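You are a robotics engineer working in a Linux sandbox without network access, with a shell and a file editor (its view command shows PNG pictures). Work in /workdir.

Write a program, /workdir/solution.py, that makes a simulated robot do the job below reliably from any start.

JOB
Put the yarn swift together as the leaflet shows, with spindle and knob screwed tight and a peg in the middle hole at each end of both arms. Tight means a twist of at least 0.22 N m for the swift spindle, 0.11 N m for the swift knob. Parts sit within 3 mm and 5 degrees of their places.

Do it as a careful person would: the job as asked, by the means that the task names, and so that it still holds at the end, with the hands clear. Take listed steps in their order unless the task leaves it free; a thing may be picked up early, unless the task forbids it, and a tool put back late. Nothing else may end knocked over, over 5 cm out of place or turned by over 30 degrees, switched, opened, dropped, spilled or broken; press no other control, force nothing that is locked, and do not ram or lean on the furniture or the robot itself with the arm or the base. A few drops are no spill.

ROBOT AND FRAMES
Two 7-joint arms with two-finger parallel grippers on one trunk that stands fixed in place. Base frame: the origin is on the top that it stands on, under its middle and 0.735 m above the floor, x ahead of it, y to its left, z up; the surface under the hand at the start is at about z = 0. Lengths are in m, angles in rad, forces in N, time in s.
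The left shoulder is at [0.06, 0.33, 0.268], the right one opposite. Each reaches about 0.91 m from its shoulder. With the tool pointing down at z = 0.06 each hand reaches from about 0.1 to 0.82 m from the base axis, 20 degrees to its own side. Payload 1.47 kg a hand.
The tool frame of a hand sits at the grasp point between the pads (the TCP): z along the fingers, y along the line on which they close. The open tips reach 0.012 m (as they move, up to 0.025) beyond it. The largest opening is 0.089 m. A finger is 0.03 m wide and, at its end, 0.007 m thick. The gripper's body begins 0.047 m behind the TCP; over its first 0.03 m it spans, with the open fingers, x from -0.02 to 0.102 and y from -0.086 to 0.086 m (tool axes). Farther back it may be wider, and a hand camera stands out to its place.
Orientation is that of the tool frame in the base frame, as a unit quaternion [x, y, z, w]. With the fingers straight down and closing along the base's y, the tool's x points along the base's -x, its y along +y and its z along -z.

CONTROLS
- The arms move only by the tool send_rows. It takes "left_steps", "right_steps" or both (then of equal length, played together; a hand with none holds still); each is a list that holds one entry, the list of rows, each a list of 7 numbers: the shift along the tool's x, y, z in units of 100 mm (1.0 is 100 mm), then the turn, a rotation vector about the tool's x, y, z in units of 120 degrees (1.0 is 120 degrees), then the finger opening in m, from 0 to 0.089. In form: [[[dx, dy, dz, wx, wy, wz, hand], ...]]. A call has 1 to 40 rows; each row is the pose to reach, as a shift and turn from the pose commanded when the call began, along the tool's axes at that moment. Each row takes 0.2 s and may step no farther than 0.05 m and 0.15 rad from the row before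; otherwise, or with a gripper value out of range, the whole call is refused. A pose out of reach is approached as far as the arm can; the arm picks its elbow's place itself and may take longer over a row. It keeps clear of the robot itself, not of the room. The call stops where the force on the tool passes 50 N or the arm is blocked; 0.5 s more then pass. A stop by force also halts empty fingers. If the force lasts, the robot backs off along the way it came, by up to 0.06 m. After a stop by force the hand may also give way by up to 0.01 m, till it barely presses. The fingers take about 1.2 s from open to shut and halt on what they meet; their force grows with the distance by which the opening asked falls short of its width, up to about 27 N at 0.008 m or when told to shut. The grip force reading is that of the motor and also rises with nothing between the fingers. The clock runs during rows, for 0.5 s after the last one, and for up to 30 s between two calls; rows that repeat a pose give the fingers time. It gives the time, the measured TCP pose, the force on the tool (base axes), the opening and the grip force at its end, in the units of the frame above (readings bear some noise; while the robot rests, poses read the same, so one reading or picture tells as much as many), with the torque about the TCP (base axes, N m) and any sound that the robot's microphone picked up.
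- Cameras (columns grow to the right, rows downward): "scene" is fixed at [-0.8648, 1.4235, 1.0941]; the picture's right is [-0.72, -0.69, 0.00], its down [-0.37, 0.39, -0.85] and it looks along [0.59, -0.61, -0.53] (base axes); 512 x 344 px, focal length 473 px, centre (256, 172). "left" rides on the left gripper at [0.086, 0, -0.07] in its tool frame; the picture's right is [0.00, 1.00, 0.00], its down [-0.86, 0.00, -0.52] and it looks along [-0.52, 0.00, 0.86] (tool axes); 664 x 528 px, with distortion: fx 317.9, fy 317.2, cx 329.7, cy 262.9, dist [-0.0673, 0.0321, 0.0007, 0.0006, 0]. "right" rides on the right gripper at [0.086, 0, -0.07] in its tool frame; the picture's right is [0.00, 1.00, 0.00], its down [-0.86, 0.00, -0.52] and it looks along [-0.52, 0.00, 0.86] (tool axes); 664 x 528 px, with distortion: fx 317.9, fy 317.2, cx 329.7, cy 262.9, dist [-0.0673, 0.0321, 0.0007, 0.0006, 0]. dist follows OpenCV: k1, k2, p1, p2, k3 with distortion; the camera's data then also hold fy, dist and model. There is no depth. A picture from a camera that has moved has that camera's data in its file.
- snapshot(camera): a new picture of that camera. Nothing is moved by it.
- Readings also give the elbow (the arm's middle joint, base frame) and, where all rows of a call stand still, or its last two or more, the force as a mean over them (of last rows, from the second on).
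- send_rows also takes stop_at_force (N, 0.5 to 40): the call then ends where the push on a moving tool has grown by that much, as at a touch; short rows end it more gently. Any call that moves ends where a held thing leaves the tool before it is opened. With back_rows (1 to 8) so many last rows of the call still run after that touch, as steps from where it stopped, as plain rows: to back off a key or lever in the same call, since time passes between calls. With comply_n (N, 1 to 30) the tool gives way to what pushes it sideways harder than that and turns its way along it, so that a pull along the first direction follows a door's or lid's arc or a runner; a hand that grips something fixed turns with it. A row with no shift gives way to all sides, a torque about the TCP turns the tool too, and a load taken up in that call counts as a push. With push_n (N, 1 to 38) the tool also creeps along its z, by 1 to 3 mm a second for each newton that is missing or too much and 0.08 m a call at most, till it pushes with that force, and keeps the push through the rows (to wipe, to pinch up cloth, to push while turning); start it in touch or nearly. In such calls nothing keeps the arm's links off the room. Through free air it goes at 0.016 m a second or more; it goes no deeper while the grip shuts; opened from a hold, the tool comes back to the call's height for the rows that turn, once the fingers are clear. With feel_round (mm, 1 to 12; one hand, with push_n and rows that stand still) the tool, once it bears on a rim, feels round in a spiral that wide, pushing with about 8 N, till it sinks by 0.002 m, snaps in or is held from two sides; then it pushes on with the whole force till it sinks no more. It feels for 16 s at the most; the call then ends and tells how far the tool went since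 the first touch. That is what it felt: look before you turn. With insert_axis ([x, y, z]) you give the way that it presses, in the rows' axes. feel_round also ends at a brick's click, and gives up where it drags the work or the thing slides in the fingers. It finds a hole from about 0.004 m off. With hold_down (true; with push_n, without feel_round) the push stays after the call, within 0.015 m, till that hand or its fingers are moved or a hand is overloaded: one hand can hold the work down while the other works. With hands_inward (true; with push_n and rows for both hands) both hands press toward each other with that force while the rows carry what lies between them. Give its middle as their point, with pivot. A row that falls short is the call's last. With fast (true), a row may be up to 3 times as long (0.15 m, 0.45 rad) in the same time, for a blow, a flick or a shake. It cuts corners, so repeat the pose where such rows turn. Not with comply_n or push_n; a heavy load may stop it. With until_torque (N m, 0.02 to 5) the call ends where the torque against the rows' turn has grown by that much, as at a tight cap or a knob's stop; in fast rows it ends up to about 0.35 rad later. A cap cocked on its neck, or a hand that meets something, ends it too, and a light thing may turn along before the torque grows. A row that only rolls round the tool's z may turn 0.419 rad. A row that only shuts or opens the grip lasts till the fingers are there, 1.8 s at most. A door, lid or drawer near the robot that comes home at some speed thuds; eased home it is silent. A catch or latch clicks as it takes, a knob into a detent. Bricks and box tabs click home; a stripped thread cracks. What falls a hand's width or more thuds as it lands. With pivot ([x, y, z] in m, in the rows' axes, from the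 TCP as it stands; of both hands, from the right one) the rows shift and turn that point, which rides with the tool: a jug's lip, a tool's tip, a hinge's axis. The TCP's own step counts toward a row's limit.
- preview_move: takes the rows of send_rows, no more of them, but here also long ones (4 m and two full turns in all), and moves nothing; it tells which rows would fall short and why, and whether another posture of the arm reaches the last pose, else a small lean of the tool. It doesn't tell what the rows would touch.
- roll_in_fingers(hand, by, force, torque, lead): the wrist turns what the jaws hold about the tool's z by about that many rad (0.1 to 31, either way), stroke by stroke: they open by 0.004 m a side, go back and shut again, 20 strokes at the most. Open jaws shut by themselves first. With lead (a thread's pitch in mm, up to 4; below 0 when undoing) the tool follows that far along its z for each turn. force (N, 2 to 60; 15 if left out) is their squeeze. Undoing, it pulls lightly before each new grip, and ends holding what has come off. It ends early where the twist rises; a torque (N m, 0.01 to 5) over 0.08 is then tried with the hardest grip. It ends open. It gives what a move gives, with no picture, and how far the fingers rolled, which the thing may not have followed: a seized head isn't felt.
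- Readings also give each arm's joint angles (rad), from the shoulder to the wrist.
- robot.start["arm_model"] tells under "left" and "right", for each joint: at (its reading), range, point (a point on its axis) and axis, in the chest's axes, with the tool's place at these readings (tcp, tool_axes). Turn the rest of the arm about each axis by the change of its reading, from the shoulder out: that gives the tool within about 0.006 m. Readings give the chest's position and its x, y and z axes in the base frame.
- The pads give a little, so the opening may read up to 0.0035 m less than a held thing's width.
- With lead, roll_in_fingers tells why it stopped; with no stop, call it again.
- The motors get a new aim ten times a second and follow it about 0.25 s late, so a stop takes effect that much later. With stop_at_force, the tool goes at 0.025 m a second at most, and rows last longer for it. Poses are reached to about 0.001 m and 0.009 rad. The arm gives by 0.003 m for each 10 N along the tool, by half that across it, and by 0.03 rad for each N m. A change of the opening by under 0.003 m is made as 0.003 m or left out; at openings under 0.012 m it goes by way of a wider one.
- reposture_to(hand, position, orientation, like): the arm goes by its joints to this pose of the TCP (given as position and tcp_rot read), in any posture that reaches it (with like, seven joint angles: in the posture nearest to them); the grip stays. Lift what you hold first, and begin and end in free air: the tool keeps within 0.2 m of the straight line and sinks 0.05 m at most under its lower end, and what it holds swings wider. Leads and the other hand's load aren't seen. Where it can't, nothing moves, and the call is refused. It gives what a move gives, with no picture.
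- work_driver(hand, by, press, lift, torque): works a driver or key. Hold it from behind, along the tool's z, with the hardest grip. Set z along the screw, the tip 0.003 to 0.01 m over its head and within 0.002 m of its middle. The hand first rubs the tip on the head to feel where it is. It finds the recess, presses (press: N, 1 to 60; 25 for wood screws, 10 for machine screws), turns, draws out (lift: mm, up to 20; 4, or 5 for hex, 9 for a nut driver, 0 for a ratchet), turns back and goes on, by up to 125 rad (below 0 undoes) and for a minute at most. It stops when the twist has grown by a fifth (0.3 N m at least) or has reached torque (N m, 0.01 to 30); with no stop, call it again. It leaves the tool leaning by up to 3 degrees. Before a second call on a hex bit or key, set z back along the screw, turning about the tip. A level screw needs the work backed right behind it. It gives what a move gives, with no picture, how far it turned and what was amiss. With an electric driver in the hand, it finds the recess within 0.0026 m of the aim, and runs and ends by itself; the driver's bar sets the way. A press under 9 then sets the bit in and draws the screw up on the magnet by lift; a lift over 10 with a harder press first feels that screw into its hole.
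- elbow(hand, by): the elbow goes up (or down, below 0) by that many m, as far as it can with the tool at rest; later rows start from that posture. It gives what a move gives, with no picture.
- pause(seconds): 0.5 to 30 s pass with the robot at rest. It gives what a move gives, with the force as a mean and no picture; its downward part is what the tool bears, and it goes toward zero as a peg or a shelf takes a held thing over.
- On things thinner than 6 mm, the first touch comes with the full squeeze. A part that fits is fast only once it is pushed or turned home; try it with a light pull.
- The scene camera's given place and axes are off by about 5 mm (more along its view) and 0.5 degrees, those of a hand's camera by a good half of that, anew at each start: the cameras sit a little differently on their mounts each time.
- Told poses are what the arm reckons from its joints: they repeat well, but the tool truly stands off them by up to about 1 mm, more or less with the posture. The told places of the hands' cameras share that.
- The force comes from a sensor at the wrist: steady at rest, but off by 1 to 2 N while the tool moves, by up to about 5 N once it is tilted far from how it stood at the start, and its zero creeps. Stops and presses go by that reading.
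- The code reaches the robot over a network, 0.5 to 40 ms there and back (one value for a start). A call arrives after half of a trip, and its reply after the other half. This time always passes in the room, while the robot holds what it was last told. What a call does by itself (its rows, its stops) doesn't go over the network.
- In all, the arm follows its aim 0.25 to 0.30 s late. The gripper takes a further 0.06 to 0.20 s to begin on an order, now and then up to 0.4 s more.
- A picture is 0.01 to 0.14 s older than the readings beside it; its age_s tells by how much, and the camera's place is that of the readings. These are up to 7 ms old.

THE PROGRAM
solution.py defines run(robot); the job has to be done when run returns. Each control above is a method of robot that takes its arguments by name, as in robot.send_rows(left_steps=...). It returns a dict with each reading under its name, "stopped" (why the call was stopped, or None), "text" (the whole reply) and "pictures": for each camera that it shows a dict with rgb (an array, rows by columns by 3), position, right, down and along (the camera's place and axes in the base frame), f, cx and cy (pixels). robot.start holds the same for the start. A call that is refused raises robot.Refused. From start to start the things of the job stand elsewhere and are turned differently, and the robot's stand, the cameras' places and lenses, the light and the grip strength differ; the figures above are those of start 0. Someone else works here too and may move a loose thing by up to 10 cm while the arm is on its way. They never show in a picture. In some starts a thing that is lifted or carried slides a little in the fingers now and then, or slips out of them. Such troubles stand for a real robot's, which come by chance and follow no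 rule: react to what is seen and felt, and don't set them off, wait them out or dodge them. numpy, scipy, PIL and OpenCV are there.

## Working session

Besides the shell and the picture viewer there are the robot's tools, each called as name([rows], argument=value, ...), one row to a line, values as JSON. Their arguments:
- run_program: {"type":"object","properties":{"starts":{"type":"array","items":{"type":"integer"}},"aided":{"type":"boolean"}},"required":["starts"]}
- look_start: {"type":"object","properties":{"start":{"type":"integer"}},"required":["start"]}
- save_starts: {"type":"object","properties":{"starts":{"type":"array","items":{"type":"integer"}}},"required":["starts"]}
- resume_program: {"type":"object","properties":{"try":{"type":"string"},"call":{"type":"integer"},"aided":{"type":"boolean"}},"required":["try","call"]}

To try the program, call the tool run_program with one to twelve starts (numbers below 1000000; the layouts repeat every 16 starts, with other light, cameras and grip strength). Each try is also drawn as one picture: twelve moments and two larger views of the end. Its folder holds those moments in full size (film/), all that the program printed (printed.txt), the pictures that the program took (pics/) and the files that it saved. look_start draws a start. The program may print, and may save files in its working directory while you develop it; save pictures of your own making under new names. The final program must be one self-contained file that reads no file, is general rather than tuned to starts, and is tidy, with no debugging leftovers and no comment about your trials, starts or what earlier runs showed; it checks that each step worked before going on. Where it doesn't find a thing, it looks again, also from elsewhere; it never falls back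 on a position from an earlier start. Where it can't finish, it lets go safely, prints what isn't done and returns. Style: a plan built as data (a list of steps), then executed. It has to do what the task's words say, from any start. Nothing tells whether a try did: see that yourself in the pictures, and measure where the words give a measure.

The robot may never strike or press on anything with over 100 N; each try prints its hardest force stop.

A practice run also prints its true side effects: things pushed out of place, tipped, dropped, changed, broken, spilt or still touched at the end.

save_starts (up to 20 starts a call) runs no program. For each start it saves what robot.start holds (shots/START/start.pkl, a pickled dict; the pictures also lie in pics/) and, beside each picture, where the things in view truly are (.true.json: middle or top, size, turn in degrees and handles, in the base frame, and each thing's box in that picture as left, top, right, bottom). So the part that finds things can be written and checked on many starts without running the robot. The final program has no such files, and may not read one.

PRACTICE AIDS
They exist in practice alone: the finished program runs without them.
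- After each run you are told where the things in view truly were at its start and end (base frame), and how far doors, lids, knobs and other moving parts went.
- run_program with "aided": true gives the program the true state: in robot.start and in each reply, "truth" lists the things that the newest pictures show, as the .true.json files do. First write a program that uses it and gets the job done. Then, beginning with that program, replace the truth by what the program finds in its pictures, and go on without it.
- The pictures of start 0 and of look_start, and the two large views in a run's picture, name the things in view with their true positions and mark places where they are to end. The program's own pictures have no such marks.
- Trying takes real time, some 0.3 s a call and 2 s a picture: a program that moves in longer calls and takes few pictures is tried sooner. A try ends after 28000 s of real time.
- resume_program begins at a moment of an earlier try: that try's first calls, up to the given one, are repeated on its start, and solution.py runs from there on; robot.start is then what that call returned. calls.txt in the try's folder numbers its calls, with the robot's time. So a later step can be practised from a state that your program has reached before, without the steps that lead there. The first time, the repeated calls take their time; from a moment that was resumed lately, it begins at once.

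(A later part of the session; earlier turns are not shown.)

```bash
cd /workdir && cat src/c_find.py src/d_hand.py
```

```text
# ---------------------------------------------------------------- finding things

CELL = 0.002    # of the maps
UPRIGHT, LYING = np.eye(4), about(y=PI / 2)
SPINDLE_DIP = 0.28      # the spindle lies on its collar alone, or also on its tip
RESTS = {SPINDLE: [LYING], PEG: [UPRIGHT, LYING], KNOB: [UPRIGHT, LYING]}


def disc(diameter):
    cells = int(diameter / CELL) | 1
    return cv2.getStructuringElement(cv2.MORPH_ELLIPSE, (cells, cells))


def spread(views, points):
    """What the views show at a grid of points, as maps of how red, green, white and hole-like it is there."""
    total, weights = np.zeros((4, *points.shape[:2]), np.float32), np.full(points.shape[:2], 1e-3, np.float32)
    for view in views:
        clear = view.free.copy()
        for solid in STANDS:
            view.paint(clear, np.minimum(solid, (1, 1, 0.105)), 0)
        pixels, depth = view.project(points), view.depth(points)
        weight = (view.sample(clear, pixels) * (depth > 0.03) / (depth ** 2 + 0.01)).astype(np.float32)
        if weight.any():
            red, green, blue = np.log(np.moveaxis(view.sample(view.image, pixels), -1, 0) + 3)
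            total += weight * np.stack([((red - green - 0.22) / 0.15).clip(0, 1) * (blue - green > -0.85),
                                        ((green - red - 0.02) / 0.08).clip(0, 1) * (green > blue),
                                        cv2.morphologyEx(blue, cv2.MORPH_TOPHAT, disc(0.042)).clip(0, 0.5) * 2,
                                        cv2.morphologyEx(green, cv2.MORPH_BLACKHAT, disc(0.016)).clip(0, 0.7) / 0.7])
            weights += weight
    maps = dict(zip(('red', 'green', 'white', 'bore'), total / weights))
    return dict(maps, steel=maps['white'])


def grid(low, high):
    """Points at height 0; rows go along y and columns along x."""
    x, y = np.meshgrid(np.arange(low[0], high[0], CELL), np.arange(low[1], high[1], CELL))
    return np.stack([x, y, np.zeros_like(x)], -1)


def fill(image, corners, origin, value):
    """Draw the plan of a convex solid into a map whose first cell lies at origin."""
    cells = ((corners[:, :2] - origin) / CELL * 16).round().astype(np.int32)
    cv2.fillConvexPoly(image, cv2.convexHull(cells), value, shift=4)


def templates(shape, frame):
    """Kernels, by kind of map, that answer to the shape lying so, with its middle over the origin."""
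    half = math.ceil(np.abs(apply(frame, shape.corners)[:, :2]).max() / CELL) + 6
    masks, whole = {}, np.zeros((2 * half + 1,) * 2, np.uint8)
    for corners, paint in shape.solids:
        for mask in (masks.setdefault(paint, np.zeros_like(whole)), whole):
            fill(mask, apply(frame, corners), -half * CELL, 1)
    margins = {paint: cv2.dilate(mask, disc(0.018)) * (1 - whole) for paint, mask in masks.items()}
    if shape.bores and frame[2, 2] > 0.9:
        masks['bore'] = np.zeros_like(whole)
        for x, z, radius in shape.bores:
            fill(masks['bore'], apply(frame, circle(radius - 0.0015, z, x)), -half * CELL, 1)
        margins['bore'] = whole * (1 - cv2.dilate(masks['bore'], disc(0.008)))
    return {paint: (mask / mask.sum() - 0.8 * margins[paint] / margins[paint].sum()).astype(np.float32)
            for paint, mask in masks.items() if paint != 'pale'}


def squared(part, dip=SPINDLE_DIP):
    """The nearest pose in which the part stands or lies squarely on the table, the board or the rack."""
    up = part.pose[2, :3]
    if part.shape.length or abs(up[2]) > 0.7:
        rest = np.sign(up) * (np.abs(up) == np.abs(up).max())
    else:
        rest = up * (1, 1, 0) + (0, 0, -dip * (part.shape is SPINDLE and up[2] < -dip / 2))
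    frame = pose(part.middle, -lean(part.pose[:3, :3] @ rest)) @ shift(*-part.middle) @ part.pose
    if part.shape is PEG and rest[2] > 0.5:
        return shift(z=RACK_TOP - frame[2, 3]) @ frame
    lowest = apply(frame, part.shape.corners)[:, 2].min()
    return shift(z=BOARD_TOP * (lowest > BOARD_TOP / 2) - lowest) @ frame


def measure(part, views, others=(), reach=8):
    """The best fit of a loose part near its pose; it is taken to lean only where that fits clearly better."""
    def attempt(frame, slack, span):
        guess = part.at(frame)
        return fit([guess], views, slack, shift(*guess.middle), reach=span, others=others)

    in_hole = part.shape is PEG and tilt(part.pose) < 0.6
    leaning = STANDING if in_hole else LEANING
    free, retries = attempt(part.pose, leaning, reach), []
    if 0.2 < free.quality < 0.8 and part.shape.length:
        retries = [squared(free.parts[0]) @ shift(x) for x in (-0.016, -0.008, 0.008, 0.016)]
    elif 0.2 < free.quality < 0.8 and part.shape in (RING, KNOB):
        retries = [pose(free.parts[0].middle, (0.55 * math.cos(way), 0.55 * math.sin(way), 0))
                   @ shift(z=-part.shape.height / 2) for way in np.arange(6) * PI / 3]
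    elif free.quality < 0.6 and in_hole:
        retries = [levelled(part.pose) @ about(size * math.cos(way), size * math.sin(way))
                   for size in (0.15, 0.3) for way in np.arange(12) * PI / 6]
    free = max([free] + [attempt(frame, leaning, 6) for frame in retries], key=lambda each: each.quality)
    square = attempt(squared(free.parts[0]), FLAT, 6)
    return square if square.quality > free.quality - (0.02 if part.shape.length else 0.08) else free


class Scene:
    """What is known of the table: the board and the things on and around it."""

    def __init__(self, parts, board=None):
        self.parts = {part.name: part for part in parts}
        self.board = board

    def known(self, *without):
        return [part for part in self.parts.values()
                if part.pose is not None and part.name not in [other.name for other in without]]

    def off_board(self, points):
        """How far points lie outside the board's edge; below 0 on the board."""
        local = apply(inv(self.board.pose), points)
        return (np.abs(local[..., :2]) - (BOARD.length / 2, BOARD.width / 2)).max(-1)

    def ground(self, points):
        return BOARD_TOP * (self.off_board(points) < 0)

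    def leaflet(self, points):
        """The height to keep above for the leaflet, which leans back from the board's far edge."""
        local = apply(inv(self.board.pose), points)
        beyond = local[..., 1] - BOARD.width / 2 - 0.012
        return (beyond * 1.4).clip(0, LEAFLET_TOP) * (np.abs(local[..., 0]) < 0.36)

    def find_board(self, views):
        """The board's x runs along it to the right, and its y away from the robot."""
        points = grid((-0.2, -0.9), (0.8, 0.9)) + (0, 0, BOARD_TOP)
        green = cv2.morphologyEx((spread(views, points)['green'] > 0.5).astype(np.uint8), cv2.MORPH_OPEN, disc(0.02))
        _, patches, sizes, _ = cv2.connectedComponentsWithStats(cv2.dilate(green, disc(0.07)))
        cells = points[(patches == sizes[1:, cv2.CC_STAT_AREA].argmax() + 1) & (green > 0)] if green.any() else []
        if len(cells) * CELL ** 2 < 0.3 * BOARD.length * BOARD.width:
            raise Setback('the green board is not in the pictures')
        middle, size, angle = cv2.minAreaRect(cells[:, :2].astype(np.float32))
        yaw = wrap(math.radians(angle) + PI / 2 * (size[0] < size[1]) + PI / 2, PI) - PI / 2
        guess = Part('board', BOARD, pose((*middle, 0), (0, 0, yaw)))
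        self.board = fit([guess], views, FLAT, reach=14, others=self.known()).parts[0]

    def candidates(self, part, rest, views, around, radius):
        """Poses, best first, at which the maps look like the part resting so."""
        area = apply(self.board.pose, box((-0.68, 0.68), (-0.45, 0.3), (0,)))[:, :2]
        low, high = area.min(0), area.max(0)
        if around is not None:
            margin = radius + part.shape.length / 2 + 0.05
            low, high = np.maximum(low, around[:2] - margin), np.minimum(high, around[:2] + margin)
        if (high - low).min() < 0.05:
            return []
        points, frame = grid(low, high), rest @ shift(z=-part.shape.height / 2)
        frame = shift(z=-apply(frame, part.shape.corners)[:, 2].min()) @ frame
        floor, upright = self.ground(points), rest[2, 2] > 0.9
        feature = part.shape.bores[-1][1] if part.shape.bores else 0.93 * part.shape.height
        level = apply(frame, [(0, 0, feature if upright else part.shape.height / 2)])[0, 2]
        maps = spread(views, points + (floor + level)[..., None] * (0, 0, 1))
        taken = (self.leaflet(points) > 0.02).astype(np.uint8)
        for other in self.known(part):
            for corners, _ in other.shape.solids:
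                fill(taken, apply(other.pose, corners), low, 1)
        extent = norm(apply(frame, part.shape.corners)[:, :2], axis=1).max()
        if part.shape.length:
            yaws = np.arange(0, PI, 0.006 / extent)
        else:
            yaws = [0.0] if abs(rest[2, 2]) > 0.9 else np.arange(0, 2 * PI, 0.008 / extent)
        best, which = np.full(floor.shape, -9.0, np.float32), np.zeros(floor.shape)
        maps = {paint: each * (1 - taken) for paint, each in maps.items()}
        for yaw in yaws:
            score = sum(cv2.filter2D(maps[paint], -1, kernel, borderType=cv2.BORDER_CONSTANT)
                        for paint, kernel in templates(part.shape, about(z=yaw) @ frame).items())
            which[score > best] = yaw
            best = np.maximum(best, score)
        peaks = (best == cv2.dilate(best, disc(0.03))) & (best > 0.2) & (taken == 0)
        if around is not None:
            peaks &= norm(points[..., :2] - around[:2], axis=2) < radius
        order = np.argsort(2 * self.off_board(points[peaks]).clip(0) - best[peaks])[:8]
        return [pose(point + (0, 0, z), (0, 0, yaw)) @ frame
                for point, z, yaw in zip(points[peaks][order], floor[peaks][order], which[peaks][order])]

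    def search(self, part, views, around=None, radius=0.2):
        """The best fit of the part in the views, however it rests; None if it is not there."""
        others, best = self.known(part), None
        rests = RESTS.get(part.shape, [UPRIGHT])
        for frame in (frame for rest in rests for frame in self.candidates(part, rest, views, around, radius)):
            guess = part.at(frame)
            near = sorted((view for view in views if view.shows(view.project(guess.middle)[None, None]).all()),
                          key=lambda view: norm(view.camera[:3, 3] - guess.middle))[:3]
            found = measure(guess.at(squared(guess)), near, others, 6)
            if found.quality > (best.quality if best else 0.55) and all(
                    other.gap([found.parts[0].middle]) > 0 for other in others):
                best = found
                if best.quality > 0.88:
                    break
        return best
# ---------------------------------------------------------------- room to move

GRIPPER_BOXES = [((-0.02, 0.102), (-0.05, 0.05), (-0.077, -0.047)), ((-0.04, 0.11), (-0.06, 0.06), (-0.12, -0.077)),
                 ((-0.06, -0.04), (-0.025, 0.025), (-0.125, -0.077)), ((-0.05, 0.05), (-0.06, 0.06), (-0.3, -0.12))]
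FULL_OPENING = 0.089


@functools.lru_cache
def gripper_points(opening):
    return np.vstack([surface(sides, 0.008) for sides in finger_boxes(opening)]
                     + [surface(sides, 0.017) for sides in GRIPPER_BOXES])


def off_base(points):
    """The level way to points from the axis of the nearer arm's base."""
    return (points - np.where(points[..., 1:2] > 0, SHOULDERS['left'], SHOULDERS['right']))[..., :2]


def drawn_back(frame, distance):
    """A tool pose moved out to that distance from the nearer arm's base; a leaning tool goes out backward."""
    offset = off_base(frame[:3, 3])
    way = 0.2 * offset / norm(offset) - frame[:2, 2] * (frame[:2, 2] @ offset < 0)
    return shift(*way / norm(way) * max(distance - norm(offset), 0)) @ frame


class Terrain:
    """The heights of all that stands on the table, each thing widened by a margin."""
    ORIGIN, SIZE = np.array([-0.4, -1.1]), np.array([700, 1100])

    def __init__(self, scene, margin, *without, extra=()):
        self.scene = scene
        solids = [apply(part.pose, corners) for part in scene.known(*without) for corners, _ in part.shape.solids]
        heights = np.zeros(self.SIZE[::-1], np.float32)
        for solid in sorted([*solids, *STANDS, *extra], key=lambda solid: solid[:, 2].max()):
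            fill(heights, solid, self.ORIGIN, solid[:, 2].max())
        self.heights = cv2.dilate(heights, disc(2 * margin))

    def clearance(self, points):
        """The least height of the points over what is under them."""
        if self.scene.board is None:
            return points[..., 2].min(-1) - LEAFLET_TOP
        cells = ((points[..., :2] - self.ORIGIN) / CELL).round().astype(int).clip(0, self.SIZE - 1)
        floor = np.maximum(self.scene.ground(points), self.scene.leaflet(points))
        return (points[..., 2] - np.maximum(floor, self.heights[cells[..., 1], cells[..., 0]])).min(-1)


# ---------------------------------------------------------------- a hand

TWIST_RANGE = (-2 * PI + 0.25, -0.25)   # of the tool's yaw against the arm's azimuth
ELBOW_UP = [-1.4, -0.25, 0.0, 2.0, 0.0, 1.4, 0.0]   # the joints of a parked arm
GIVE = np.array([0.00015, 0.00015, 0.0003])     # how the arm yields along the tool's axes, per N
RADII = np.array([0, 0.6, 1.1, 1.6, 1.0, 0.4, 1.4, 2.0, 2.6, 2.0, 1.3, 0.6]) / 1000    # of the circles that seek a hole
PRELOAD = 0.0015    # how far the hand aims below a rim while it circles
SEATED = 0.0018     # a part that stops less than this above its rest is in


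class Hand:
    """One arm with its gripper and camera.  aim is the commanded pose, tcp the measured one."""

    def __init__(self, robot, side):
        self.robot, self.side, self.shoulder = robot, side, SHOULDERS[side]
        self.outward = 1 if side == 'left' else -1
        self.mount = np.zeros(6)
        self.load = self.grip = self.source = None  # the part held, its pose in the tool's frame, and where it lay
        self.read(robot.start)
        self.aim, self.opening = self.tcp, FULL_OPENING

    def read(self, reply):
        def reading(name):
            return np.array(reply[f'{self.side}_{name}'])
        self.tcp = pose(reading('position'), Rotation.from_quat(reading('tcp_rot')).as_rotvec())
        self.force, self.torque, self.width = reading('wrist_force'), reading('ft_torque'), float(reading('width'))
        joints = reading('joint angles')
        self.twist, self.skewed = self.outward * joints[6] - PI, abs(joints[2]) > 0.8

    def look(self):
        reply = self.robot.snapshot(camera=self.side)
        return View(reply['pictures'][self.side], self.mount, self.tcp, self.width)

    # Poses round the shoulder: radius, azimuth, height, twist, and the tool's lean about two level axes.

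    def polar(self, frame, twist=-PI):
        offset = frame[:3, 3] - self.shoulder
        azimuth = heading(offset)
        turned = about(z=-azimuth) @ frame @ DOWN
        leaning = lean(turned[:3, 2])
        yaw = heading((pose(turn=-leaning) @ turned)[:3, 0])
        return np.array([norm(offset[:2]), azimuth, frame[2, 3], twist + wrap(yaw - twist), *leaning[:2]])

    def unpolar(self, radius, azimuth, height, twist, lean_x=0.0, lean_y=0.0):
        return (shift(*self.shoulder[:2], height) @ about(z=azimuth) @ shift(radius)
                @ about(lean_x, lean_y) @ tool(twist))

    def arc(self, start, end):
        change = end - start
        length = norm([change[0], change[1] * max(start[0], end[0]), change[2]])
        turn = (norm(change[4:]) + abs(change[1] + change[3])
                + abs(change[1]) * max(norm(start[4:]), norm(end[4:])))
        count = math.ceil(max(length / 0.04, turn / 0.13) - 1e-6)
        return [self.unpolar(*(start + change * k / count)) for k in range(1, count + 1)]

    def strain(self, frame):
        """A guess at how awkward a pose is for the arm; infinite where it is plainly out of reach."""
        points = apply(frame, [(0, -0.03, -0.09), (0, 0.03, -0.09), (0, 0, -0.3)])     # the palm's sides, the wrist
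        room = (norm(off_base(points), axis=1) - (0.128, 0.128, 0.178)).min()
        stretch, twist = norm(points[2] - self.shoulder), self.polar(frame)[3]
        if room < 0 or stretch > 0.725 or not TWIST_RANGE[0] < twist < TWIST_RANGE[1]:
            return math.inf
        return max(0.07 - room, 0) * 10 + max(stretch - 0.6, 0) * 8 + 0.02 * (twist + PI) ** 2

    def body(self, sag=0.0):
        """Points of the gripper and its load, which may sag that far to either side, in the tool's frame."""
        if self.load is None:
            return gripper_points(self.opening)
        return np.vstack([gripper_points(round(self.width, 3))]
                         + [self.load.at(about(y=angle) @ self.grip).skin() for angle in {-sag, sag}])

    def solids(self):
        return [apply(self.tcp, box(*sides)) for sides in GRIPPER_BOXES + finger_boxes(self.width)]

    def ways(self, start, end, terrain, keep_out):
        """Ways between two polar poses, as (height, stops), that do their turning that far from the arms' bases."""
        body = self.body(sag=0.1)
        first, last = (self.polar(drawn_back(self.unpolar(*each), keep_out), each[3]) for each in (start, end))
        swept = np.eye(6)[3] * (last[1] - first[1])
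        for detour in ([], [np.r_[first[:3], last[3:]] + swept], [np.r_[last[:3], first[3:]] - swept],
                       [np.r_[0.36, (first[1:] + last[1:]) / 2]]):
            if all(TWIST_RANGE[0] < each[3] < TWIST_RANGE[1] for each in detour):
                stops = np.array([start, first, *detour, last, end]) * (1, 1, 0, 1, 1, 1)
                needs = [0.018 - terrain.clearance(apply(np.array([self.unpolar(*a)] + self.arc(a, b)), body)).min()
                         for a, b in zip(stops, stops[1:])]
                stops[:, 2] = np.max([needs[:1] + needs, needs + needs[-1:],
                                      [start[2]] * 2 + [min(start[2], end[2])] * len(detour) + [end[2]] * 2], axis=0)
                yield max(needs) + 0.02 * len(detour), [start, *stops, end]

    def route(self, goal, terrain):
        """Poses to the goal, if there is a way: straight up, across as low as the terrain allows, and straight down."""
        start, end = self.polar(self.aim, self.twist), self.polar(goal)
        far = norm((self.aim - goal)[:2, 3]) > 0.05 or norm(end[3:] - start[3:]) > 0.5
        for keep_out in (0.27 * far, 0):
            ways = itertools.islice(self.ways(start, end, terrain, keep_out), None if far else 1)
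            height, stops = min(ways, key=lambda way: way[0])
            if height < 0.4:
                return [each for a, b in zip(stops, stops[1:]) for each in self.arc(a, b)] + [goal]
        return []

    def rows(self, poses):
        rows, last = [], np.zeros(3)
        for step in inv(self.aim) @ np.array(poses):
            turn = turn_of(step)
            last = min((turn * (1 + laps * 2 * PI / max(norm(turn), 1e-9)) for laps in (0, -1, 1, -2)),
                       key=lambda each: norm(each - last))
            rows.append([*map(float, step[:3, 3] / 0.1), *map(float, last / (2 * PI / 3)), float(self.opening)])
        return {self.side + '_steps': [rows]}

    def reaches(self, poses):
        poses = poses[::-math.ceil(len(poses) / 36)][::-1]
        try:
            return self.robot.preview_move(**self.rows(poses))['text'].startswith('every row is in reach')
        except self.robot.Refused:
            return False

    def send(self, poses, **options):
        """One call through the poses.  Returns whether it was stopped."""
        try:
            reply = self.robot.send_rows(**self.rows(poses), **options)
        except self.robot.Refused as refusal:
            raise Setback(f'a move of the {self.side} hand was refused: {refusal}') from None
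        self.read(reply)
        (distance, angle), (miss, turn_miss) = apart(self.aim, poses[-1]), apart(poses[-1], self.tcp)
        lost = reply['stopped'] or miss > 0.005 or turn_miss > 0.05
        trust = 1.0 if lost else min(1.0, 10 * distance + angle)
        self.aim = between(poses[-1], self.tcp, trust)
        if self.load is not None:
            self.load.pose = self.tcp @ self.grip
            if self.width < self.load.shape.width - 0.007:
                part, self.load = self.load, None
                part.astray = True
                raise Setback(f'the {part.name} slipped out of the {self.side} hand')
        return bool(reply['stopped'])

    def play(self, poses):
        """Go through the poses in free air and come to rest."""
        poses = poses + poses[-1:] * 2
        for k in range(0, len(poses), 22):
            chunk = poses[k:k + 22]
            if self.send(chunk) or apart(self.tcp, chunk[-1])[0] > 0.012 or apart(self.tcp, chunk[-1])[1] > 0.1:
                raise Setback(f'the {self.side} hand was held up on its way')

    def straighten(self):
        """Bring the elbow of the parked arm back up."""
        place, turn = self.aim[:3, 3].tolist(), Rotation.from_matrix(self.aim[:3, :3]).as_quat().tolist()
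        with contextlib.suppress(self.robot.Refused):
            self.read(self.robot.reposture_to(hand=self.side, position=place, orientation=turn, like=ELBOW_UP))
        self.aim = self.tcp

    def glide(self, goal, step=0.03):
        self.play(line(self.aim, goal, step))

    def drag(self, goal):
        """Slide something over the table.  The arm then lags behind its aim, so that is put farther and farther."""
        for _ in range(3):
            self.play(line(self.aim, goal @ inv(self.tcp) @ self.aim, 0.002, 0.02))

    def rise(self, by, step=0.02):
        """Go straight up.  From close by a base, the arm only backs out along the fingers, and in long strides."""
        if norm(off_base(self.aim[:3, 3])) < 0.14:
            self.glide(self.aim @ shift(z=-0.095), 0.05)
        else:
            self.glide(shift(z=by) @ self.aim, step)

    def lower(self, height, force, step):
        """Go straight down to that height, or till the force grows by that much.  Returns whether it touched."""
        goal = shift(z=height - self.aim[2, 3]) @ self.aim
        poses = line(self.aim, goal, step)
        for k in range(0, len(poses), 40):
            if self.send(poses[k:k + 40], stop_at_force=force):
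                self.aim = shift(z=self.tcp[2, 3] - height) @ goal
                return True
        return False

    def descend(self, goal, what):
        """Go over the goal and straight down to it, round something; a touch at the very end is no matter."""
        self.glide(shift(z=self.aim[2, 3] - goal[2, 3]) @ goal)
        if self.lower(goal[2, 3], 5, 0.004):
            if self.tcp[2, 3] > goal[2, 3] + 0.003:
                raise Setback(f'the fingers met something on their way down to {what}')
            self.glide(shift(z=0.002) @ self.aim)

    def circle(self, centre, first, last):
        """Go once round a pose, on a level spiral from the first radius to the last."""
        shares = np.linspace(0, 1, 7 + round(2500 * (first + last)))
        places = (first + shares * (last - first)) * np.exp(2j * PI * shares)
        self.send([shift(place.real, place.imag) @ centre for place in (*places, places[-1])])

    def sink(self, floor, free_force):
        """Go down till the load rests, circling where it catches.  Returns whether it reached the floor."""
        caught = math.inf
        while self.lower(floor - 0.003, 3, 0.001) and self.tcp[2, 3] > floor + SEATED:
            if self.tcp[2, 3] < caught - 0.0012:
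                caught, centre, laps = self.tcp[2, 3], shift(z=-PRELOAD) @ self.aim, zip(RADII, RADII[1:])
            for first, last in laps:
                self.circle(centre, first, last)
                if self.force[2] - free_force[2] < 1.2:
                    break
            else:
                self.ease(free_force)
                return False
            self.ease(free_force)
        self.ease(free_force)
        return True

    def roll(self, angle, step, **options):
        """Turn about the tool's axis, clockwise from above.  Returns whether it was stopped."""
        count = min(math.ceil(abs(angle) / step), 40)
        return self.send([self.aim @ about(z=angle * k / count) for k in range(1, count + 1)], **options)

    def set_opening(self, opening):
        if opening != self.opening:
            self.opening = opening
            self.send([self.aim])

    def ease(self, free_force):
        """Give way till the force reads as it did in free air."""
        axes = self.tcp[:3, :3]
        self.send([shift(*axes @ (GIVE * ((self.force - free_force) @ axes))) @ self.aim] * 2)
        self.aim = self.tcp
```

```bash
cd /workdir && cat src/e_work.py
```

```text
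# ---------------------------------------------------------------- handling parts

YAWS = np.arange(24) * PI / 12
TIP = finger_reach(0.0)
HOVER = 0.05    # how far above a grasp the hand stops to look
PITCHES = (0, -0.25, 0.25, -0.42, 0.42, -0.55, 0.55, 0.75, 0.95)
# The height at which a standing part is gripped, and how far the finger tips go beyond that.
GRIP_POINTS = {RING: (0.004, 0.003), KNOB: (0.008, 0.003), SPINDLE: (0.008, 0.003), PEG: (0.08, 0.029)}
# How much wider than a part the fingers open, how near to an arm's base that lets them go, and the drawback.
OPENINGS = ((0.018, 0.085, 0.0), (0.009, 0.085, 0.6), (FULL_OPENING, 0.074, 1.2))
NUDGES = [shift(0.002 * x, 0.002 * y) for x, y in ((0, 0), (1, 1), (1, -1), (-1, 1), (-1, -1))]
SLIDES = [pose((x, 0, z), (0, turn, 0)) for x, z, turn in box((-0.007, 0, 0.007), (0, 0.007, 0.014), (-0.15, 0, 0.15))]


@dataclass
class Option:
    """A tool pose that would serve for something."""
    cost: float
    hand: Hand
    tcp: np.ndarray
    above: float = HOVER        # the height from which the hand comes down to it
    opening: float = None       # of the fingers, if it is to change
    part: Part = None           # that is to be gripped
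    direct: bool = False        # whether the part can go from this grip straight to its place

    @property
    def hover(self):
        return shift(z=self.above) @ self.tcp

    def like(self, other):
        return self.hand is other.hand and self.opening == other.opening and close(self.tcp, other.tcp)


def grips(part):
    """Ways to take a part as it lies: the tool's pose, how much higher it may stand, its drawback, if it is direct."""
    shape, frame, axis = part.shape, part.pose, part.pose[:3, 2]
    if shape.length:
        along = pose(part.middle, (0, 0, heading(frame[:3, 0]))) @ about(y=-math.asin(frame[2, 0]))
        for end, (offset, drawback) in itertools.product((0, PI), ((0.038, 0), (0.055, 0.5), (0.0, 0.2))):
            yield (along @ about(z=end) @ shift(offset, 0, TIP + 0.003 - shape.height / 2) @ tool(0), 0.009, drawback,
                   offset > 0 and tilt(frame) < 0.25)
    elif axis[2] > 0.6:
        (height, beyond), leaning = GRIP_POINTS[shape], tilt(frame) > 0.09
        centre = apply(frame, [(0, 0, height)])[0]
        yaws = heading(axis) + YAWS[::12] if leaning else heading(off_base(centre)) + YAWS
        for yaw, pitch in itertools.product(yaws, PITCHES):
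            for offset in (0,) if shape is PEG else (0.011,) if pitch > 0.6 else (0, -0.004, -0.006, -0.008, 0.008):
                square = not leaning and (abs(pitch) < 0.3 if shape is RING else pitch == offset == 0)
                yield (pose(centre) @ tool(yaw, pitch) @ shift(offset, 0, beyond - TIP),
                       0.0075 if pitch < -0.5 else 0.0035, abs(pitch) + 20 * abs(offset), shape is PEG or square)
    else:
        centre = apply(frame, [(0, 0, 0.05 if shape is PEG else shape.height / 2)])[0]
        for end, pitch in itertools.product((PI, 0), PITCHES):
            slope = math.asin(axis[2]) - pitch      # of the tool, once the part is upright
            yield (pose(centre) @ tool(heading(axis) + end, pitch) @ shift(z=-0.014), 0.012, 3 * abs(slope - 0.35),
                   end == PI and 0.2 < slope < 0.6 and shape is not KNOB)


def pinched(part):
    """A part's pose in the tool's frame, once the closing pads have centred and squared it."""
    axis = part.pose[:3, 1 if part.shape.length else 2]
    wanted = axis * ((0, 1, 0) if part.shape.length else (1, 0, 1))
    return pose(part.middle * (1, 0, 1), np.cross(axis, wanted / norm(wanted))) @ shift(*-part.middle) @ part.pose


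def turns(shape):
    """The turns about its axis that leave a part looking the same."""
    return [about(z=yaw) for yaw in ((0, PI) if shape.length else YAWS)]


def in_the_way(part, bar):
    """Whether a loose part lies under a bar's place, or so near it that the fingers would find no room."""
    return bar.gap(part.skin(), 2) < 0.008 or bar.gap([part.middle], 2) < part.shape.width / 2 + 0.03


class Bench:
    """The two hands at the table: seeing, taking and setting down."""

    def __init__(self, robot, parts):
        self.scene = Scene(parts)
        self.parts = self.scene.parts
        self.left, self.right = self.hands = [Hand(robot, side) for side in SHOULDERS]

    def other(self, hand):
        return self.left if hand is self.right else self.right

    def mounted(self):
        return [part for part in self.scene.known() if part.base]

    # Getting about

    def route(self, hand, goal):
        for margin in (0.014, 0.001):
            terrain = Terrain(self.scene, margin, *filter(None, [hand.load]), extra=self.other(hand).solids())
            if poses := hand.route(goal, terrain):
                return poses
        raise Setback(f'the {hand.side} hand has no clear way')

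    def park(self, hand):
        """Move a hand out to its side, unless it is holding something."""
        rest = hand.unpolar(0.42, 1.4 * hand.outward, 0.33, -PI)
        if hand.opening > 0 and apart(hand.tcp, rest)[0] > 0.03:
            hand.play(self.route(hand, rest))
            if hand.skewed:
                hand.straighten()

    def travel(self, hand, goal):
        self.park(self.other(hand))
        hand.play(self.route(hand, goal))

    def first_in_reach(self, options, what, failed=()):
        """The cheapest of the options that the arm can reach, leaving out those like one that has failed."""
        options = [each for each in options if each.cost < math.inf and not any(map(each.like, failed))]
        for option in sorted(options, key=lambda each: each.cost)[:150]:
            hand = option.hand
            self.park(self.other(hand))
            if option.opening == FULL_OPENING != hand.opening:      # a preview goes by the fingers as they stand
                if not close(hand.aim, option.hover):
                    self.park(hand)
                hand.set_opening(FULL_OPENING)
            with contextlib.suppress(Setback):
                if hand.reaches(self.route(hand, option.hover) + [option.tcp]):
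                    return option
        raise Setback(f'no hand has a free way {what}')

    # Seeing

    def survey(self, radius=0.37):
        """Pictures of the whole table, by hand."""
        views = {}
        for hand in self.hands:
            for azimuth in (1.15, 0.4, -0.35, -1.1):
                self.travel(hand, hand.unpolar(radius, azimuth * hand.outward, 0.33, -PI) @ about(y=0.1))
                views.setdefault(hand, []).append(hand.look())
        return views

    def calibrate(self, hand, foot, views):
        """Find how the camera sits on the hand, by looking at the foot from all round."""
        azimuth = heading(foot.middle - hand.shoulder)
        for twist, height in ((-2.6, 0.2), (-0.8, 0.1), (-2.2, 0.075), (-3.8, 0.075), (-5.3, 0.1)):
            self.travel(hand, shift(*foot.middle[:2], height) @ tool(azimuth + twist))
            views = views + [hand.look()]
        hand.mount[:] = 0
        found = fit([foot.at(squared(foot))], views, FLAT, reach=14, mount=hand.mount)
        if min(found.share(view=len(views) - k) for k in range(1, 6)) < 0.3 or found.quality < 0.7:
            hand.mount[:] = 0
            raise Setback(f'the {hand.side} camera does not see the {foot.name} in the same place from all sides')

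    def locate(self, part, hand):
        """Measure a loose part from where the hand stands; if it is not where it was, look farther and farther."""
        views = [hand.look()]
        found = measure(part, views, self.scene.known(part), reach=14)
        if found.quality < 0.7:
            nearby = self.scene.search(part, views, around=part.middle, radius=0.15)
            found = nearby if nearby and nearby.quality > found.quality else found
        if found.quality > 0.55:
            part.pose = found.pose
        else:
            self.seek(part)

    def overlook(self, place, height=0.26):
        """Two pictures of a place, from that height or as much higher as the hand needs."""
        hand = min(self.hands, key=lambda hand: abs(norm((place - hand.shoulder)[:2]) - 0.33))
        radius, azimuth = hand.polar(pose(place))[:2]
        terrain, views = Terrain(self.scene, 0.014), []
        for turn in (-0.2, 0.2):
            tcp = hand.unpolar(np.clip(radius + 0.03, 0.27, 0.55), azimuth + turn, height, -PI + 2 * turn)
            self.travel(hand, shift(z=max(0.03 - terrain.clearance(apply(tcp, hand.body())), 0)) @ tcp)
            views.append(hand.look())
        return views

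    def seek(self, part):
        """Find a missing part, first from above its last place and then all over the table, and measure it closely."""
        found, part.astray = None, False
        if part.pose is not None:
            last, part.pose = part.middle, None
            found = self.scene.search(part, self.overlook(last), around=last)
        for radius in (0.3, 0.45):
            found = found or self.scene.search(part, sum(self.survey(radius).values(), []))
        if found is None:
            raise Setback(f'the {part.name} is nowhere to be seen')
        part.pose = found.pose
        closer = measure(part, self.overlook(part.middle, 0.1), self.scene.known(part), reach=14)
        if closer.quality > found.quality - 0.1:
            part.pose = closer.pose

    def sight_swift(self, views, moves=(np.eye(4),)):
        """Measure where the swift stands and how its arms are swung.  Moves are guesses at how it was shifted."""
        parts = [part for part in self.mounted() if part.shape is not PEG]
        pegs = [(part, inv(part.base.pose) @ part.pose) for part in self.mounted() if part.shape is PEG]

        def attempt(move, swing=0.0, reach=14):
            guess = [part.at(move @ part.pose @ about(z=swing * (part.shape in ARMS))) for part in parts]
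            return fit(guess, views, LEVEL, swing=0.1, reach=reach, others=self.scene.known(*parts))

        found = max(map(attempt, moves), key=Fit.share)
        if found.share() < 0.82:    # a wide search may take one long edge of a bar for another
            found = max([found] + [attempt(nudge, reach=4) for nudge in NUDGES], key=Fit.share)
        if found.share() < 0.6 and any(part.shape in ARMS for part in parts):
            found = max([found] + [attempt(moves[0], swing) for swing in np.arange(-0.75, 0.8, 0.1)], key=Fit.share)
        if found.share() < 0.45:
            raise Setback('the swift is not seen where it stood')
        for part, fitted in zip(parts, found.parts):
            part.pose = fitted.pose
        for peg, offset in pegs:
            peg.pose = peg.base.pose @ offset

    def find_swift(self):
        """Look for the swift from above, also some way from where it stood."""
        foot = self.parts['lower foot']
        views = self.overlook(foot.middle)
        try:
            self.sight_swift(views)
        except Setback:
            loose = Scene([part for part in self.scene.known() if not part.base], self.scene.board)
            moves = [frame @ about(z=yaw) @ inv(foot.pose) for yaw in np.arange(4) * PI / 2
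                     for frame in loose.candidates(foot, UPRIGHT, views, foot.middle, 0.15)]
            self.sight_swift(views, [np.eye(4)] + [move for move in moves if move[0, 0] > 0.7])

    def sight_load(self, hand, view):
        """Measure how the load sits in the fingers; it is taken to have slid only where that fits clearly better."""
        load, pads = hand.load, hand.tcp @ shift(z=0.015)
        sway = 0.12 * (load.shape is PEG)       # held by its head, a peg can lean toward either finger

        def attempt(slide, slack):
            guess = load.at(pads @ slide @ inv(pads) @ load.pose)
            return fit([guess], [view], slack + sway * np.eye(6)[3], pads, reach=11, others=self.scene.known(load))

        found, slides = attempt(np.eye(4), IN_FINGERS), [np.eye(4)]
        if found.quality < 0.75:
            slides = [slide @ about(x) for slide in SLIDES for x in {-sway, 0, sway}]
        slid = max((attempt(slide, SLIDING) for slide in slides), key=lambda each: each.quality)
        found = slid if slid.quality > found.quality + 0.15 else found
        if found.share() < 0.3:
            raise Setback(f'the {load.name} is not seen in the fingers as it was taken')
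        load.pose, hand.grip = found.pose, inv(hand.tcp) @ found.pose

    def in_place(self, part, views):
        """Whether a mounted part is seen where it belongs."""
        found = fit([part], views, IN_PLACE, reach=8, others=self.scene.known(part))
        return found.share() > 0.4 and apart(found.pose, part.pose)[0] < 0.003 and tilt(found.pose) < 0.07

    # Taking and setting down

    def grasp_options(self, part, seat, hands):
        terrain, options = Terrain(self.scene, 0.003, part), []
        seats = np.array([(part.pose if seat is None else seat) @ turn for turn in turns(part.shape)])
        for tcp, spare, drawback, direct in grips(part):
            for gap, keep_out, cramped in OPENINGS:
                opening = min(round(part.shape.width + gap + 0.004 * (part.shape is PEG), 3), FULL_OPENING)
                points = np.vstack([gripper_points(each) for each in np.linspace(opening, part.shape.width, 3)])
                tips = apply(tcp, box((-0.015, 0.015), (-opening / 2, opening / 2), (finger_reach(opening),)))
                rise = max(0.0008 - terrain.clearance(apply(tcp, points)), 0)
                if rise <= spare and norm(off_base(tips), axis=1).min() > keep_out:
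                    break
            else:
                continue
            tcp = shift(z=rise) @ tcp
            for hand in hands:
                cost = hand.strain(tcp)
                if cost < math.inf:
                    onward = min(hand.strain(each) for each in seats @ inv(part.pose) @ tcp) if direct else math.inf
                    distance, angle = apart(hand.aim, shift(z=HOVER) @ tcp)
                    shallow = 100 * rise + 1500 * max(rise - 0.4 * part.shape.height, 0)
                    cost += drawback + cramped + shallow + min(onward, 4) + min(10 * distance + angle, 0.5)
                    options.append(Option(cost, hand, tcp, opening=opening, part=part, direct=onward < 4))
        return options

    def pick(self, part, hands, seat=None, alike=()):
        """Pick the part up, in a grip from which it can go to its seat if there is one.

        If one of the alike parts is easier to take, the two change names.
        """
        if part.pose is None or part.astray:
            self.seek(part)
        what, failed = f'to the {part.name}', []
        for _ in range(6):
            options = [option for each in (part, *alike) for option in self.grasp_options(each, seat, hands)]
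            try:
                planned = self.first_in_reach(options, what, failed)
            except Setback:
                part.astray = True
                raise
            part.pose, planned.part.pose, hand = planned.part.pose, part.pose, planned.hand
            self.travel(hand, planned.hover)
            hand.set_opening(planned.opening)
            self.locate(part, hand)
            options = [each for each in self.grasp_options(part, seat, [hand]) if close(each.hover, hand.aim)]
            try:
                grasp = self.first_in_reach(options, what)
            except Setback:
                failed.append(planned)
                continue
            hand.set_opening(grasp.opening)
            self.close_on(hand, part, grasp.tcp)
            hand.rise(0.02, step=0.005)
            return grasp
        raise Setback(f'no grasp on the {part.name} holds good at a close look')

    def close_on(self, hand, part, tcp):
        """Come down round the part, see that it is still there, and grip it."""
        hand.descend(tcp, f'the {part.name}')
        found = fit([part], [hand.look()], BETWEEN_FINGERS, shift(*part.middle), reach=8, others=self.scene.known(part))
        if found.share() < 0.3 or apart(found.pose, part.pose)[0] > 0.005:
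            raise Setback(f'the {part.name} is not between the fingers')
        opening = hand.opening
        hand.set_opening(0.0)
        if not -0.004 < hand.width - part.shape.width < 0.005:
            width = hand.width
            hand.set_opening(opening)
            raise Setback(f'the fingers closed to {width * 1000:.0f} mm, which is not the width of the {part.name}')
        hand.load, hand.grip = part, pinched(part.at(inv(hand.tcp) @ found.pose))
        hand.source = hand.tcp @ hand.grip

    def release(self, hand):
        hand.load = None
        hand.set_opening(round(hand.width + 0.014, 3))

    def laying_options(self, hand):
        """Ways to lay the load, level or tilted as it was taken, on a spot of the board that the swift leaves free."""
        part, terrain = hand.load, Terrain(self.scene, 0.018, hand.load)
        body = np.vstack([hand.body(), gripper_points(round(hand.width + 0.014, 3))])
        site = [Part('arm', LOWER_ARM, self.parts['lower foot'].pose @ about(z=yaw)) for yaw in (0, PI / 2)]
        taken = part.at(hand.source)
        level = part.at(squared(taken, dip=0))
        yaws = YAWS[::3] - heading(taken.pose[:3, 0]) * bool(part.shape.length)
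        spots = apply(self.scene.board.pose, box(np.arange(-0.4, 0.41, 0.04), np.arange(-0.11, 0.12, 0.037), (0,)))
        for drawback, lying in enumerate([level] if close(level.pose, taken.pose) else [level, taken]):
            lowest = apply(lying.pose, part.shape.corners)[:, 2].min()
            centred = shift(*-lying.middle[:2], BOARD_TOP - lowest) @ lying.pose
            for spot, yaw in itertools.product(spots, yaws):
                laid = part.at(pose(spot, (0, 0, yaw)) @ centred)
                tcp = laid.pose @ inv(hand.grip)
                strain = hand.strain(tcp)
                if strain < math.inf and terrain.clearance(apply(tcp, body)) > -0.003:
                    distance, angle = apart(hand.aim, tcp)
                    awkward = (20 * max(0.28 - norm(off_base(spot)), 0) + 5 * any(in_the_way(laid, arm) for arm in site)
                               + 3 * (self.scene.off_board(laid.skin()).max() > 0))
                    yield Option(2 * drawback + strain + awkward + 3 * distance + 0.2 * angle, hand, tcp, 0.03)

    def set_down(self, hand):
        """Put the load out of the hand: a standing peg back into its hole, anything else on a free spot."""
        part = hand.load
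        if part.shape is PEG and tilt(hand.source) < 0.6:
            self.travel(hand, shift(z=HOVER) @ hand.source @ inv(hand.grip))
            with contextlib.suppress(Setback):
                self.sight_load(hand, hand.look())
            goal = hand.source @ inv(hand.grip)
            hand.glide(shift(z=0.02) @ goal, 0.01)
            hand.sink(goal[2, 3], hand.force)
        else:
            spot = self.first_in_reach(self.laying_options(hand), f'to set the {part.name} down')
            goal = spot.tcp
            self.travel(hand, spot.hover)
            hand.lower(goal[2, 3] - 0.008, 3, 0.002)
        self.release(hand)
        part.pose = squared(part.at(goal @ hand.grip))
        hand.rise(HOVER)
        self.locate(part, hand)

    def fetch(self, part, seat, hands):
        """Get the part into a hand that can seat it; set it down and take it anew if the first grip will not do."""
        alike = [each for each in self.scene.known(part) if each.shape is part.shape and not each.base]
        for _ in range(3):
            grasp = self.pick(part, hands, seat, alike)
            if grasp.direct:
                return grasp.hand
            self.set_down(grasp.hand)
        raise Setback(f'the {part.name} cannot be gripped so that it reaches its place')
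```

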